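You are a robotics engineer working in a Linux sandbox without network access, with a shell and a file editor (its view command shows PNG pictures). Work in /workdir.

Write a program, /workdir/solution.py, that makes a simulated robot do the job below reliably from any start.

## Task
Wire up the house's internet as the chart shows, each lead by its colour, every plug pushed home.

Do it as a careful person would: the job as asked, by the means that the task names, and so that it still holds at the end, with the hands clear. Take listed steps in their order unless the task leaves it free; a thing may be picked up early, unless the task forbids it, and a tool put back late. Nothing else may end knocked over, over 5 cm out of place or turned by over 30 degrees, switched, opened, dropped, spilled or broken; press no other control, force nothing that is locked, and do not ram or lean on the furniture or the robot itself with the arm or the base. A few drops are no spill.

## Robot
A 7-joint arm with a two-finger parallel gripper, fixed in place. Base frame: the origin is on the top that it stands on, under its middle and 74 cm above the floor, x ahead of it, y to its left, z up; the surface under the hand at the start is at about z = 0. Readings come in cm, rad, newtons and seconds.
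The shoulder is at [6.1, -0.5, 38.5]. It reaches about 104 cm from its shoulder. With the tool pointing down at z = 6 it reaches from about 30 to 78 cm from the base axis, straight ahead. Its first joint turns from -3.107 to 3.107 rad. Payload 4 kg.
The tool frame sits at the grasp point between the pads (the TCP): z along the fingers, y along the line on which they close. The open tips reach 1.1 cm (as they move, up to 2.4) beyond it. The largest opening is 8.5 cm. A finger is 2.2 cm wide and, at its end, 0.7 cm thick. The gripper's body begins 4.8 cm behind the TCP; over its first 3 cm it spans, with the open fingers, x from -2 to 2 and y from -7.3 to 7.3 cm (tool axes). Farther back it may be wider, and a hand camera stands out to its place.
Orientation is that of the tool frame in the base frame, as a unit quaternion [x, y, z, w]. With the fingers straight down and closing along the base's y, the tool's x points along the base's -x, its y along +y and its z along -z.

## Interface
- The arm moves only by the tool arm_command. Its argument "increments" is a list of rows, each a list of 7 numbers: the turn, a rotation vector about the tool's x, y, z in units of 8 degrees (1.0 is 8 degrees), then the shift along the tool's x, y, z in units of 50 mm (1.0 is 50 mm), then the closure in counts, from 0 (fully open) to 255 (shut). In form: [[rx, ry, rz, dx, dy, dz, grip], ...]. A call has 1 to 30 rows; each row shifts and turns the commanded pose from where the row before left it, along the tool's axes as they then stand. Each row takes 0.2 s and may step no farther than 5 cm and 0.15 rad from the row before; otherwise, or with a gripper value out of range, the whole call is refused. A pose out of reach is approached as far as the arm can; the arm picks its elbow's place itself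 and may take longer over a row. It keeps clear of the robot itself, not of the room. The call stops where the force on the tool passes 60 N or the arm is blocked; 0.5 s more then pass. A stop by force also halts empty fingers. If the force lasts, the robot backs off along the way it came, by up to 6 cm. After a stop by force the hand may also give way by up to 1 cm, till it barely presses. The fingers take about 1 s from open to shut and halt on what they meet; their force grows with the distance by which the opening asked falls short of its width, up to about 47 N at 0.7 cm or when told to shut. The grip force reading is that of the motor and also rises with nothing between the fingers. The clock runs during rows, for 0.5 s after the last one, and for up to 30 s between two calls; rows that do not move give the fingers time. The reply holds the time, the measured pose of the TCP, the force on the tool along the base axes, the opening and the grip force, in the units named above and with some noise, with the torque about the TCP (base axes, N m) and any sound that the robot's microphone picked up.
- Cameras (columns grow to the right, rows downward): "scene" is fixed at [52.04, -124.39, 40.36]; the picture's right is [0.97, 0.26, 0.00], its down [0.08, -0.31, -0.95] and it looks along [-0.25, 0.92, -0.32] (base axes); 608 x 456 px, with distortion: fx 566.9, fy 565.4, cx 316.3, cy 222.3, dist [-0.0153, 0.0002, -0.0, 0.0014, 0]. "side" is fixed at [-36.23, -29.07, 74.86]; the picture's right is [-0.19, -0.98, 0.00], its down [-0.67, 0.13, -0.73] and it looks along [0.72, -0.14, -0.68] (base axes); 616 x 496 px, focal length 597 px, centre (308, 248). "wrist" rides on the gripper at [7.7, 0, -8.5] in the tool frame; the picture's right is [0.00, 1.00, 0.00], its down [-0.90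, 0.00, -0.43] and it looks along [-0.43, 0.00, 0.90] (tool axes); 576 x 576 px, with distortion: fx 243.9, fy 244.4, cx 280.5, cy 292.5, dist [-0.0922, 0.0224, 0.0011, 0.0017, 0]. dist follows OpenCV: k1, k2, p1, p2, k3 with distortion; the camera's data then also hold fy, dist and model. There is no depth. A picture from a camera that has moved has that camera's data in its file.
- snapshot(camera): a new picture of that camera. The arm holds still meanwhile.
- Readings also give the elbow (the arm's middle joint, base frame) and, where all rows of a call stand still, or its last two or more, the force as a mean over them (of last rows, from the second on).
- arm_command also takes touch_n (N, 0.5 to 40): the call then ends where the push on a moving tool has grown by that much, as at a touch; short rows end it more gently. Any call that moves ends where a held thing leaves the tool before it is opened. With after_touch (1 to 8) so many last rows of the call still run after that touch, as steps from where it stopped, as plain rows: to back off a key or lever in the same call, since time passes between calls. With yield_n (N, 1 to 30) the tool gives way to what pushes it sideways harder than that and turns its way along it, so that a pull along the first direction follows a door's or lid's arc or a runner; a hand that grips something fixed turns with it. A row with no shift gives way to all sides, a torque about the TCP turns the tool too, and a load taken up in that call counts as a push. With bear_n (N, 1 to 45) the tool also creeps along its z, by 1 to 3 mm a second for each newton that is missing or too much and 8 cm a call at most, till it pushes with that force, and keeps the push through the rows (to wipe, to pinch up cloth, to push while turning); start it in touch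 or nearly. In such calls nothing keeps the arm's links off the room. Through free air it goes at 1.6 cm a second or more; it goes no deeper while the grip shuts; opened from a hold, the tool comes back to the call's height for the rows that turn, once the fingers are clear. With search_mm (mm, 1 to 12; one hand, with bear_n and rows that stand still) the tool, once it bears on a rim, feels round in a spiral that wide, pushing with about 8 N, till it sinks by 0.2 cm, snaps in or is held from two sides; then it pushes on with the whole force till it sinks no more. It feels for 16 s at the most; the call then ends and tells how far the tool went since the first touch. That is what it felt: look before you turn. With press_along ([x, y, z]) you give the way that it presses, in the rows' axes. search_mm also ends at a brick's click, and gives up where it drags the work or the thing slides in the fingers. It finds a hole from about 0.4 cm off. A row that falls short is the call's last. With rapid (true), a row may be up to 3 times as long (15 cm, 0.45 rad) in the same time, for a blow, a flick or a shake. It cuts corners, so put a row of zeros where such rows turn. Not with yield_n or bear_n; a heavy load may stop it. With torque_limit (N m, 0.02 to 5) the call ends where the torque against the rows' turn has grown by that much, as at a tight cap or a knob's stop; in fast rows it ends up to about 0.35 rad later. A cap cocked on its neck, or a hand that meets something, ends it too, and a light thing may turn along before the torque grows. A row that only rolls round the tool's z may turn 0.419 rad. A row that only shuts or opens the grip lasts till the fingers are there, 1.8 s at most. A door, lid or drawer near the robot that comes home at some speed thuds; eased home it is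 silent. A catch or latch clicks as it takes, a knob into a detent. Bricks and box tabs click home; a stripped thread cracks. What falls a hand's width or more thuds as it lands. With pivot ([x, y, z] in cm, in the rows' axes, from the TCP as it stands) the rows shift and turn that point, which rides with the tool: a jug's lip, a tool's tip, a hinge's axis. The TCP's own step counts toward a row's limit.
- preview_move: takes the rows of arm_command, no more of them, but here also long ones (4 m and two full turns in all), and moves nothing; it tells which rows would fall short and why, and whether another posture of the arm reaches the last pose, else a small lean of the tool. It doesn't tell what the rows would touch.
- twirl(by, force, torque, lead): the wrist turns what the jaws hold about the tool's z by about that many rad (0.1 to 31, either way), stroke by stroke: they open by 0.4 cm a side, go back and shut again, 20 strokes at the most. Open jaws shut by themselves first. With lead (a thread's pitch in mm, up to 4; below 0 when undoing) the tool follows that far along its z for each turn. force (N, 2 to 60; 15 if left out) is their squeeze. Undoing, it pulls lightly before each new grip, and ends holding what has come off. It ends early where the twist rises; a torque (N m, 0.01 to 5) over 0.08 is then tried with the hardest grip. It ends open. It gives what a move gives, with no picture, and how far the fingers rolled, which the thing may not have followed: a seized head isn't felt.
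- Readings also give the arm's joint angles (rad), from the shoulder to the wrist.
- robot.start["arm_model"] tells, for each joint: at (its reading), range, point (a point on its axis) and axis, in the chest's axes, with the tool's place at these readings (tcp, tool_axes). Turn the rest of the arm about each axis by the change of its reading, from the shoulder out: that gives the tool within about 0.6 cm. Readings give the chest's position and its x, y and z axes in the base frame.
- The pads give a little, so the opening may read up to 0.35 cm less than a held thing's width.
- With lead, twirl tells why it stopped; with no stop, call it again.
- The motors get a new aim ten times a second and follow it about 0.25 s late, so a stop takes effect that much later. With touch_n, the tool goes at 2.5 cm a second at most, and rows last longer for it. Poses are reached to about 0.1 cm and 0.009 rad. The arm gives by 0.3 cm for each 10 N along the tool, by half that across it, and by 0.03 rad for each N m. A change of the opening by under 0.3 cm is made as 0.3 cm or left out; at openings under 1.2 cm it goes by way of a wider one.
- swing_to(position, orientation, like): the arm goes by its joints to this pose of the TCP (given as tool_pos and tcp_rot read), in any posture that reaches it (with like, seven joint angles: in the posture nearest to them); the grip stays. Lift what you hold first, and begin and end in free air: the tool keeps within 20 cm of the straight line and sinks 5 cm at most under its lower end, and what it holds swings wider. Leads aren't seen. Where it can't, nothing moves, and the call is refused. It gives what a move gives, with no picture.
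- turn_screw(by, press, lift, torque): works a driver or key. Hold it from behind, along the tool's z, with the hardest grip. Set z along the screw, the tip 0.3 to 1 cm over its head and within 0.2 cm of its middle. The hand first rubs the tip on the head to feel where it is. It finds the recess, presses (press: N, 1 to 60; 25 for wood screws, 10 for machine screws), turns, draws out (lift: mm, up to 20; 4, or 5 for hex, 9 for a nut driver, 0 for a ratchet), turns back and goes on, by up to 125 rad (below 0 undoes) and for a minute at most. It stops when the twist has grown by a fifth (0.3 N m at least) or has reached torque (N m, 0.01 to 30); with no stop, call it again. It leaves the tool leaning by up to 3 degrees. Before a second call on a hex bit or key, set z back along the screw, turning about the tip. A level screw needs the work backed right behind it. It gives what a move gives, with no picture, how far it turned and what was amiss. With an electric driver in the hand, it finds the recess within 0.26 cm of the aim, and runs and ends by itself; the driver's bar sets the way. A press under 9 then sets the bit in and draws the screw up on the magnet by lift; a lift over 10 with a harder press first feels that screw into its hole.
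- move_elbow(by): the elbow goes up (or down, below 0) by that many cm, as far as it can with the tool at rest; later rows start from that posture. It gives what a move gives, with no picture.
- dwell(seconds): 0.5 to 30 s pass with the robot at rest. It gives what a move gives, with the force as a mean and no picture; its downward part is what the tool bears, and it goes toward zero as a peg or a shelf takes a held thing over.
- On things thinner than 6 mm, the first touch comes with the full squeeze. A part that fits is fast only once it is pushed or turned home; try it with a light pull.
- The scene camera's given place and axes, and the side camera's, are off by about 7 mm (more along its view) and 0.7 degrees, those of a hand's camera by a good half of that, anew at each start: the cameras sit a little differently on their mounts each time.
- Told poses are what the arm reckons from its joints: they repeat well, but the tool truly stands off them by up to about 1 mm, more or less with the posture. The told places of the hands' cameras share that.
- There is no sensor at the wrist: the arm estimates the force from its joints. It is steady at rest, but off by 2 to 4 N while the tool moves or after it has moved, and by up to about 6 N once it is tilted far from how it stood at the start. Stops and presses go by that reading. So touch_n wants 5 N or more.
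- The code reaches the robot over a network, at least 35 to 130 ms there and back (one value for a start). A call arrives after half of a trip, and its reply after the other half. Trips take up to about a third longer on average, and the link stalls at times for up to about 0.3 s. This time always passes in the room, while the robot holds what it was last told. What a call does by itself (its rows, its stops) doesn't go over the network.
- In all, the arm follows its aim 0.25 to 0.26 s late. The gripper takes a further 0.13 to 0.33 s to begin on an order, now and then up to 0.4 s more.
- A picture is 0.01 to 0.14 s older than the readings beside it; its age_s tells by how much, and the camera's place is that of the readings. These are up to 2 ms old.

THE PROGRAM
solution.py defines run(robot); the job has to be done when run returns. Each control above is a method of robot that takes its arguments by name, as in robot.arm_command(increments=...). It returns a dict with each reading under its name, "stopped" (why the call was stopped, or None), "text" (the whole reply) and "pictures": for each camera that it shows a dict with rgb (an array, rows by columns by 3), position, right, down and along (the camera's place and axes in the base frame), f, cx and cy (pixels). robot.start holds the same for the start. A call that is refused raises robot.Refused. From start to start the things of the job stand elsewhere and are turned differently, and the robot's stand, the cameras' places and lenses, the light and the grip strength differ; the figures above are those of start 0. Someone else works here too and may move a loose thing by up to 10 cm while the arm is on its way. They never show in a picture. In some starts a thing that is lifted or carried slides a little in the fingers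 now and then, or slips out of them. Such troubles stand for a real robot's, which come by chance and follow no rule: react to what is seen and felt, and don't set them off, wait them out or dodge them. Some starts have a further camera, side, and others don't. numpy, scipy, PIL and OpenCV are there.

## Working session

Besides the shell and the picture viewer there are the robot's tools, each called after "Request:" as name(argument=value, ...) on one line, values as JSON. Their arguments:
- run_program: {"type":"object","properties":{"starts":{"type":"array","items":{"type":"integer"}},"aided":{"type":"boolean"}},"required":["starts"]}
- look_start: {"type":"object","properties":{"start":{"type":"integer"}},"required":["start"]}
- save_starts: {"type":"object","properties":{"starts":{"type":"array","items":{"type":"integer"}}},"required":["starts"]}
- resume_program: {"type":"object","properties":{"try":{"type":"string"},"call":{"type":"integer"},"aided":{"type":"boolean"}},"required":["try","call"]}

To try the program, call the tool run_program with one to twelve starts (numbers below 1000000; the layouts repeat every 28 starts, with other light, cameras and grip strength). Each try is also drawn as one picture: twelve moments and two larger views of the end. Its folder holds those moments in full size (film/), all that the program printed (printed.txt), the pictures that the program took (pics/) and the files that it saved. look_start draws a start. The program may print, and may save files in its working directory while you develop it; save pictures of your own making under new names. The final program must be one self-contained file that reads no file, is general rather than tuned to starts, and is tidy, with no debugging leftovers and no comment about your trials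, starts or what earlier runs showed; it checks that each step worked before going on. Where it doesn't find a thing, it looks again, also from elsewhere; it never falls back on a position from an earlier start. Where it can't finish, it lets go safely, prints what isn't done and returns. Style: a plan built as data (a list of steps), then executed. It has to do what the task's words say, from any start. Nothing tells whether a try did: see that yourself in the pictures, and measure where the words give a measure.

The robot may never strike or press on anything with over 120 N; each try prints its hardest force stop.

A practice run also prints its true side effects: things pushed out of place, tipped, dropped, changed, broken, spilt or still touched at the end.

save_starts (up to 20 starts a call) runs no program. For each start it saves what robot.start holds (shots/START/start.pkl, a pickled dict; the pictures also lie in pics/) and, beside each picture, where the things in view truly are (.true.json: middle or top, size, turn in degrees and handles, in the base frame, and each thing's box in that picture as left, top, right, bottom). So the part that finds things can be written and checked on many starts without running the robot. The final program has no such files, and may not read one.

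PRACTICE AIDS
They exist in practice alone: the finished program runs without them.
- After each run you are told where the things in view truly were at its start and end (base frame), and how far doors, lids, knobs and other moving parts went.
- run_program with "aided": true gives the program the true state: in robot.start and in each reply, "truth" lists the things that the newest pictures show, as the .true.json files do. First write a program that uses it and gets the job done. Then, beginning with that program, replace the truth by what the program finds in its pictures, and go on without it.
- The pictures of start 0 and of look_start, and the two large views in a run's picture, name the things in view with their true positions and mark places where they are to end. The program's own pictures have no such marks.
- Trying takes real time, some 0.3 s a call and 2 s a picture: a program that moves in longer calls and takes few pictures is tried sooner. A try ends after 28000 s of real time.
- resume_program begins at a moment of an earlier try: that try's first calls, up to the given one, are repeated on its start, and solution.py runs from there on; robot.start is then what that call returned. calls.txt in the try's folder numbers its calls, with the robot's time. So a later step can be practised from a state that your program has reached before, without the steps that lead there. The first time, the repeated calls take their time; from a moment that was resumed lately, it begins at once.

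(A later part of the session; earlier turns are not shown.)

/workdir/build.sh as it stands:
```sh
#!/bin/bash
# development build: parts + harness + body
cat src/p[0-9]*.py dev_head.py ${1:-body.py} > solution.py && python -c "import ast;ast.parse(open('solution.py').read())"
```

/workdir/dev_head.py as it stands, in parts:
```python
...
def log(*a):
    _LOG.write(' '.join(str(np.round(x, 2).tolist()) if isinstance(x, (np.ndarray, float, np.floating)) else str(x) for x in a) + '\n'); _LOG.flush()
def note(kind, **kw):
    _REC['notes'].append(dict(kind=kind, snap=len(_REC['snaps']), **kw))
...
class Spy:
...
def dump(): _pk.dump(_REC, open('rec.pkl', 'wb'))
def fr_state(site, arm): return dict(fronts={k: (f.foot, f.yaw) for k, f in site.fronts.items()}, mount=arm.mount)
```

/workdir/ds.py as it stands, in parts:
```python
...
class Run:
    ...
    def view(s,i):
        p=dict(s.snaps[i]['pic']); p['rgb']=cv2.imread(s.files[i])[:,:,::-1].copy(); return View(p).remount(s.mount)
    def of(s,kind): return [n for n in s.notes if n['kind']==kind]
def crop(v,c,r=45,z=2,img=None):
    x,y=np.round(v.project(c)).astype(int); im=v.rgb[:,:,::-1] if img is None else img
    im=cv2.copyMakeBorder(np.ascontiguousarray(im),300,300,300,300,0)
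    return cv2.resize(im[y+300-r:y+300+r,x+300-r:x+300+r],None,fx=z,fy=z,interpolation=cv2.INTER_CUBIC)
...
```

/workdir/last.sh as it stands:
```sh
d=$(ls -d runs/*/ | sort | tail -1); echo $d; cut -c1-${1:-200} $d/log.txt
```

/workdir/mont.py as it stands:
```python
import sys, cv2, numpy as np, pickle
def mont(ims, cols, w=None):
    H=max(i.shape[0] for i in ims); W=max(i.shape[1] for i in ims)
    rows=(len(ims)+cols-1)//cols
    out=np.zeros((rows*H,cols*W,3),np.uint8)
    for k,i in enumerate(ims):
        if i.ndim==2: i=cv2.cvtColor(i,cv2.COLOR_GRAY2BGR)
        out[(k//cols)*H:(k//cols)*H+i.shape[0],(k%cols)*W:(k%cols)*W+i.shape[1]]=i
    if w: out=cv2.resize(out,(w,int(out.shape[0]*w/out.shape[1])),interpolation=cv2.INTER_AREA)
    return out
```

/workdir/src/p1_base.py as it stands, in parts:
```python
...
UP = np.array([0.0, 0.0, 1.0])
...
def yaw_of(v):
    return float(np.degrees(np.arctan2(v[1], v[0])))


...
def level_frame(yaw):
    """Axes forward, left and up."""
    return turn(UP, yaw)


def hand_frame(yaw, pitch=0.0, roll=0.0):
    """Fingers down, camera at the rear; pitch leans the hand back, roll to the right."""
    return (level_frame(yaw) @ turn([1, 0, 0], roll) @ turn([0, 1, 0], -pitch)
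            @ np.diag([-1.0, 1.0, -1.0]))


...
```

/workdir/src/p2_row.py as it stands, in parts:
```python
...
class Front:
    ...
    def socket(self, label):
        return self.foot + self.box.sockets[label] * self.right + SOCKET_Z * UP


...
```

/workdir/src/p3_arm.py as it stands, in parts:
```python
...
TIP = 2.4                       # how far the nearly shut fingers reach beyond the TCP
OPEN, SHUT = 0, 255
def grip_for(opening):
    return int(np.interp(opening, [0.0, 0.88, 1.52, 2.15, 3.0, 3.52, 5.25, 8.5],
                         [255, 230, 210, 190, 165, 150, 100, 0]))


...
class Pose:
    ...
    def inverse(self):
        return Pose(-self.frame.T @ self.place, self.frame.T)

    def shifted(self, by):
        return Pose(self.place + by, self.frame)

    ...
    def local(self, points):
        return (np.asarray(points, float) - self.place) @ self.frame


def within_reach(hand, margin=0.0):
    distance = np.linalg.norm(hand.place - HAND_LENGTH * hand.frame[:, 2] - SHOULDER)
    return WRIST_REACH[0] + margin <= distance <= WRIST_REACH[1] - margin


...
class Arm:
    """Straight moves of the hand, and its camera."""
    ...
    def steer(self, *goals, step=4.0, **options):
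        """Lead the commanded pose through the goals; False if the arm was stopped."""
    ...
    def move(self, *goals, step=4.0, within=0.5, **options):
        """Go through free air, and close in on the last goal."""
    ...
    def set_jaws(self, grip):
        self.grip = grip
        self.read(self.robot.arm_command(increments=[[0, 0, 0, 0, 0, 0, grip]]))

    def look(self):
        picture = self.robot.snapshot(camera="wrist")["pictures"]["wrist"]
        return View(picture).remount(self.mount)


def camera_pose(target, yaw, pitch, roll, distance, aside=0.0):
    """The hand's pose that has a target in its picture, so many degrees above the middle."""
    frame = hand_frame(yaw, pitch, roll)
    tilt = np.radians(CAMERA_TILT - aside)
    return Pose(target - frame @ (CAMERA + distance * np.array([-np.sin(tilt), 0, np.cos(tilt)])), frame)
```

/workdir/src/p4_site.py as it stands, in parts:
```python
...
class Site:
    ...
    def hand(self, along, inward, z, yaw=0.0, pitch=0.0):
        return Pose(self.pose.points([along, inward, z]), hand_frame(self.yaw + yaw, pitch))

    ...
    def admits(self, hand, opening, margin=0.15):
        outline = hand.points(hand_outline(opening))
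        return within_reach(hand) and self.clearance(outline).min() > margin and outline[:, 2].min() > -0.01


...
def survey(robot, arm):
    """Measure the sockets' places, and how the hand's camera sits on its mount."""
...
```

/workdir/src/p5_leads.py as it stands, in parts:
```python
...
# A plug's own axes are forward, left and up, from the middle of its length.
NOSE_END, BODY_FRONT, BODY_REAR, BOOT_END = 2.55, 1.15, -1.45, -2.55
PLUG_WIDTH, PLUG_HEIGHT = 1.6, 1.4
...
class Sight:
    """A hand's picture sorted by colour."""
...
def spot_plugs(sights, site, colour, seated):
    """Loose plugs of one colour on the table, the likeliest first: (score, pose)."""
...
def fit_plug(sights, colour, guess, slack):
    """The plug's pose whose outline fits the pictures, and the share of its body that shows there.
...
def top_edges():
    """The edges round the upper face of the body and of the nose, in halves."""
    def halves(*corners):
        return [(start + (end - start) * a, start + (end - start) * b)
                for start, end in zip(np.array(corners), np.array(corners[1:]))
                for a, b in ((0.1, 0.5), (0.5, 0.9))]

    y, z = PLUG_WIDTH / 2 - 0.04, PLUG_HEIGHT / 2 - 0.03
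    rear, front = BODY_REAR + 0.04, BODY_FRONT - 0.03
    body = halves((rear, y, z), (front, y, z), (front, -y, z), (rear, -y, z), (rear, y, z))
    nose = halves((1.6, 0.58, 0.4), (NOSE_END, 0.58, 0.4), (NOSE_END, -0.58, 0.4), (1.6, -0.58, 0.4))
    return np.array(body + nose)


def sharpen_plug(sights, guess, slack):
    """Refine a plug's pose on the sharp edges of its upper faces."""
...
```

View /workdir/tmp/a.png

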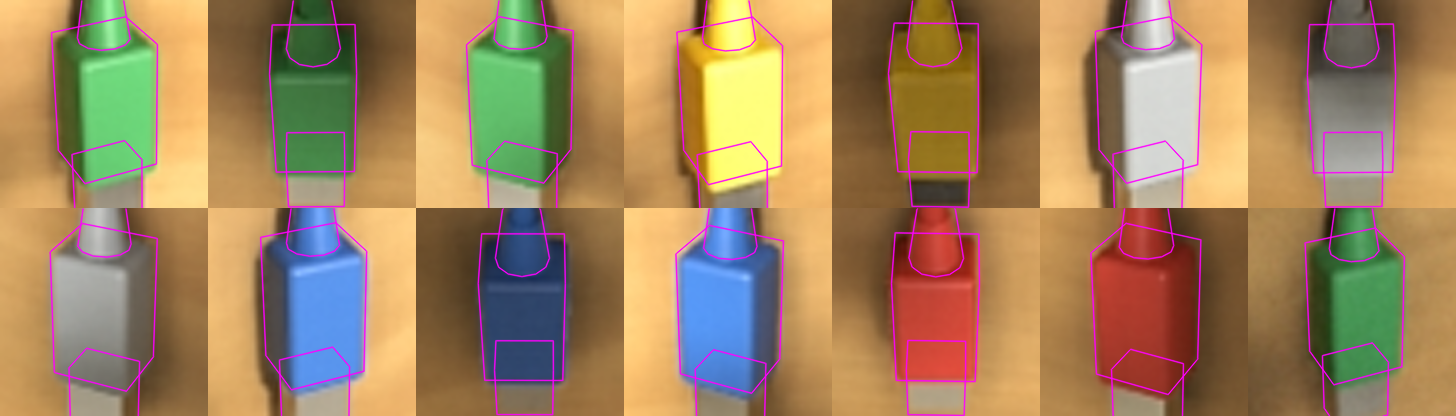

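```bash
cd /workdir; sed -i 's/= 2.55, 1.15, -1.45, -2.55/= 2.55, 1.25, -1.55, -2.55/; s/(1.6, 0.58, 0.4)/(1.7, 0.58, 0.4)/; s/(1.6, -0.58, 0.4)/(1.7, -0.58, 0.4)/' src/p5_leads.py; rm tmp/fits.pkl; python t_f.py
```

```text
[-0.09  0.01 -0.02 -0.04  1.17  0.05]
[0.07 0.05 0.06 0.65 0.8  0.93]
[0.32 0.13 0.17 1.3  3.3  1.6 ]
[-0.04 -0.18 -0.27 -0.33 -0.02 -0.16 -0.01  0.01 -0.16 -0.06  0.35  0.29 -0.09 -0.17]
[0.35 0.25 0.41 0.43 0.3  0.38 0.48 0.51 0.29 0.29 0.36 0.34 0.46 0.35]
```

```bash
cd /workdir; sed -i 's/= 2.55, 1.25, -1.55, -2.55/= 2.55, 1.28, -1.55, -2.55/; s/(1.7, 0.58, 0.4), (NOSE_END, 0.58, 0.4), (NOSE_END, -0.58, 0.4), (1.7, -0.58, 0.4)/(1.7, 0.57, 0.38), (2.5, 0.57, 0.38), (2.5, -0.57, 0.38), (1.7, -0.57, 0.38)/' src/p5_leads.py; rm tmp/fits.pkl; python t_f.py | head -4
cat > body.py <<'E'
def run(robot):
    robot = Spy(robot)
    arm = Arm(robot)
    try:
        site = survey(robot, arm); note('site', **fr_state(site, arm))
        arm.grip = grip_for(3.0)
        def sight(): return Sight(arm.look(), arm.pose, arm.width, site)
        def tr(c): log('   truth', [(t['centre'], t['yaw'], t['tilt'], t['foot_top_z']) for t in robot.truth if t['name'] == c + ' plug'])
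        for colour, dev, lab in (('grey', 'router', '4'), ('yellow', 'router', 'WAN'), ('yellow', 'router', '2')):
            S = []
            for along in (4, -10):
                arm.move(Pose(np.r_[arm.pose.place[:2], 24], arm.pose.frame), site.hand(along, -13, 26, 0, 5)); S.append(sight())
            seated = [] if lab != '2' else [Pose(site.fronts['router'].socket('WAN') - 1.28 * site.pose.frame[:, 1], level_frame(site.yaw))]
            sp = [p for s, p in spot_plugs(S, site, colour, seated) if s > .7]
            plug = min(sp, key=lambda p: site.pose.local(p.place)[0] * (-1 if colour == 'grey' else 1)); y = yaw_of(plug.frame[:, 0])
            S = []
            for yaw, pitch, roll, aside in ((0, 10, 25, 4), (0, 10, -25, 4), (0, 5, 0, 25)):
                h = camera_pose(plug.place, y + yaw, pitch, roll, 19, aside)
                if site.admits(h, 3.0, .5) and within_reach(h, 1):
                    arm.move(Pose(np.r_[h.place[:2], max(h.place[2], 13)], h.frame), h); S.append(sight()); note('close', name=colour, centre=plug.place)
            plug, q = fit_plug(S, colour, plug, [2, 2, 1, 30, 20, 30]); plug, res = sharpen_plug(S, plug, np.array([.4, .4, .4, 12, 6, 4]))
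            log(colour, len(S), plug.place, Rotation.from_matrix(plug.frame).as_euler('ZYX', degrees=True), q); tr(colour)
            F = hand_frame(0, 10); G = Pose(np.array([-.45, 0, -.7 + .5]) - TIP * F[:, 2], F)
            h = plug @ G
            arm.move(h.shifted(8 * UP), h.shifted(2.5 * UP)); arm.move(h, step=1, within=.05); arm.set_jaws(SHUT); log('w', arm.width)
            arm.look(); note('held', colour=colour, place=G.inverse().place, frame=G.inverse().frame)
            arm.move(h.shifted(6 * UP), step=2); arm.look()
            f = site.fronts[dev]; n = f.inward
            touch = Pose(f.socket(lab) - NOSE_END * n, level_frame(f.yaw)) @ G
            arm.move(touch.shifted(-.7 * n + 3.5 * UP), step=2); arm.move(touch.shifted(-.6 * n), step=1, within=.04); arm.look()
            for k in (1, 2, 3, 4, 5):
                arm.steer(touch.shifted(k * n), step=.25)
                log('  ', k, (arm.pose.place - touch.place) @ site.pose.frame, arm.force @ site.pose.frame)
                if 'snap' in arm.text or arm.stopped: break
            arm.steer(arm.pose, step=1); arm.look(); tr(colour); arm.set_jaws(grip_for(2.3)); arm.move(arm.pose.shifted(6 * UP - n), step=2); arm.grip = grip_for(3)
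        arm.move(site.hand(0, -13, 20, 0, 5)); arm.look()
    except Trouble as e:
        log('trouble', e)
    dump()
E
./build.sh
```

```text
[-0.07  0.01 -0.03  0.01  0.39  0.24]
[0.07 0.05 0.06 0.46 0.61 1.43]
[0.27 0.12 0.15 1.   2.1  3.3 ]
[-0.07 -0.2   0.01  0.   -0.05 -0.13  0.06  0.16 -0.22 -0.18  0.16  0.05 -0.19 -0.26]
```

Request:
run_program(starts=[23], aided=true)

```text
start 23: the program ran to its end; ended at 142 s after 112 calls; force stops 0; side effects: none; picture: runs/012_start23/film.png
truly, at the start (base frame, cm): yellow lead middle [7.1, -43.9, 0.4]; yellow plug middle [14.1, -34.9, 0.7], turned 152.0 degrees; yellow plug middle [18.1, -41.0, 1.1], turned 94.0 degrees; blue lead middle [16.9, -59.2, 0.4]; blue plug middle [23.8, -48.2, 0.7], turned -50.0 degrees; blue plug middle [28.3, -54.8, 0.8], turned -48.0 degrees; green lead middle [-0.3, -29.9, 0.4]; green plug middle [3.4, -17.5, 0.7], turned -34.0 degrees; green plug middle [9.6, -22.7, 0.7], turned -34.0 degrees; red lead middle [29.6, -60.2, 0.4]; red plug middle [38.8, -51.9, 0.7], turned -68.0 degrees; red plug middle [42.3, -59.1, 0.7], turned -66.0 degrees; grey lead middle [18.6, -47.5, 0.5]; grey plug middle [26.3, -37.5, 0.7], turned -58.0 degrees; grey plug middle [30.5, -44.3, 0.7], turned -58.0 degrees; wiring chart middle [46.2, -16.6, 13.3], turned -39.0 degrees
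truly, at the end (base frame, cm): yellow lead middle [18.4, -38.6, 2.2]; yellow plug middle [23.9, -28.5, 3.4], turned 135.0 degrees; yellow plug middle [29.2, -33.8, 3.4], turned 135.0 degrees; blue lead middle [16.9, -59.2, 0.4]; blue plug middle [23.7, -48.2, 0.7], turned -50.0 degrees; blue plug middle [28.3, -54.8, 0.8], turned -48.0 degrees; green lead middle [-0.3, -29.9, 0.4]; green plug middle [3.4, -17.5, 0.7], turned -34.0 degrees; green plug middle [9.6, -22.7, 0.7], turned -34.0 degrees; red lead middle [29.6, -60.2, 0.4]; red plug middle [38.8, -51.9, 0.7], turned -68.0 degrees; red plug middle [42.3, -59.1, 0.7], turned -66.0 degrees; grey lead middle [23.2, -46.0, 1.5]; grey plug middle [27.5, -35.5, 0.7], turned -45.0 degrees; grey plug middle [33.8, -38.5, 3.4], turned -45.0 degrees; wiring chart middle [46.2, -16.6, 13.3], turned -39.0 degrees
```

```bash
cd /workdir; ./last.sh 200; cat > t_g.py <<'E'
from ds import *
r=Run('012*')
ims=[crop(r.view(n['snap']-1),n['centre'],42,3) for n in r.of('close')]
cv2.imwrite('tmp/a.png',mont(ims,5))
E
python t_g.py
```

```text
bash: ./last.sh: Permission denied
```

View /workdir/tmp/a.png

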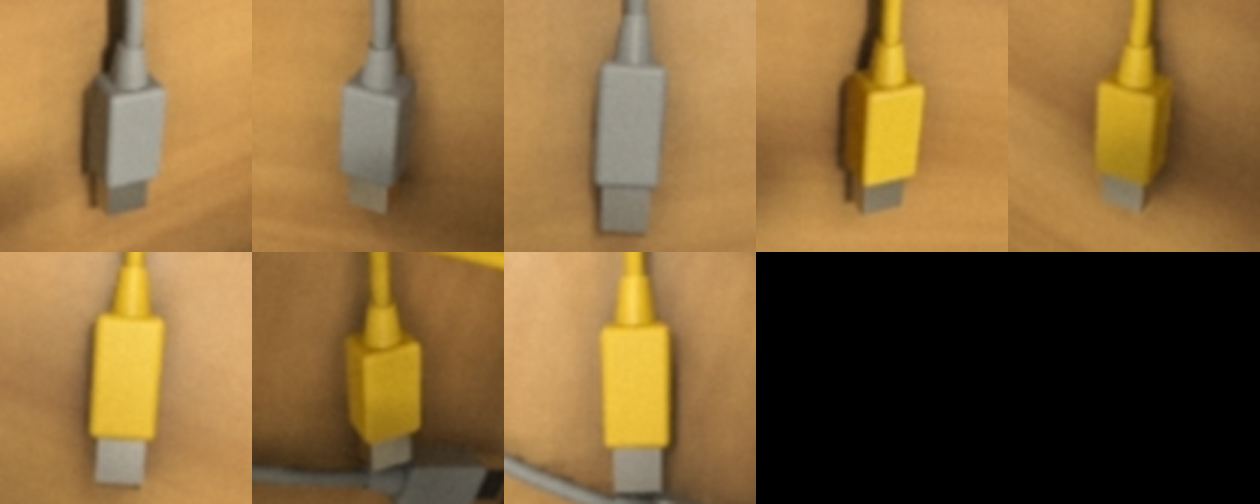

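```bash
cd /workdir; chmod +x last.sh; ./last.sh 180
```

```text
runs/012_start23/
grey 3 [30.43, -44.33, 0.67] [31.89, 0.63, 1.07] 0.83
   truth [([26.3, -37.5, 0.7], -58.0, 92, [0.0, 1.5]), ([30.5, -44.3, 0.7], -58.0, 90, [0.0, 1.4])]
w 1.6
   1 [-0.04, 0.71, 0.02] [-0.42, -6.36, -3.1]
   2 [-0.07, 0.91, 0.05] [-2.4, -16.12, -3.5]
    [50 arm_command t=66]  ['heard: snap']
   3 [-0.04, 1.36, 0.06] [-3.24, -25.32, -3.9]
   truth [([26.9, -36.0, 0.7], -49.0, 90, [0.0, 1.4]), ([33.8, -38.4, 3.5], -45.0, 88, [2.7, 4.3])]
yellow 3 [14.02, -34.97, 0.65] [61.56, 0.04, 0.84] 0.9
   truth [([14.1, -34.9, 0.7], 152.0, 90, [0.0, 1.4]), ([18.1, -41.0, 1.1], 94.0, 98, [-0.1, 2.2])]
w 1.6
   1 [-0.01, 0.78, -0.06] [-4.52, -5.23, -4.9]
   2 [-0.03, 1.14, -0.0] [-3.95, -14.43, -4.2]
    [79 arm_command t=100]  ['heard: snap']
   3 [-0.01, 1.47, -0.02] [-7.13, -29.91, -3.3]
   truth [([23.9, -28.5, 3.4], 135.0, 89, [2.7, 4.2]), ([23.4, -35.6, 0.7], 66.0, 90, [0.0, 1.4])]
yellow 2 [23.27, -35.51, 0.73] [-23.19, 0.22, 4.75] 0.89
   truth [([23.9, -28.5, 3.4], 135.0, 90, [2.7, 4.1]), ([23.4, -35.6, 0.7], 66.0, 90, [0.0, 1.4])]
w 1.63
   1 [-0.05, 0.29, 0.05] [-5.51, -12.59, 4.8]
   2 [-0.08, 0.33, 0.1] [-8.19, -26.87, 2.4]
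   3 [-0.1, 0.38, 0.19] [-8.54, -40.38, 1.7]
    [106 arm_command t=135]  ['heard: snap']
   4 [-0.01, 1.82, 0.18] [-7.27, -33.59, 0.8]
   truth [([23.9, -28.5, 3.4], 135.0, 90, [2.7, 4.1]), ([29.2, -33.8, 3.4], 135.0, 90, [2.7, 4.1])]
```

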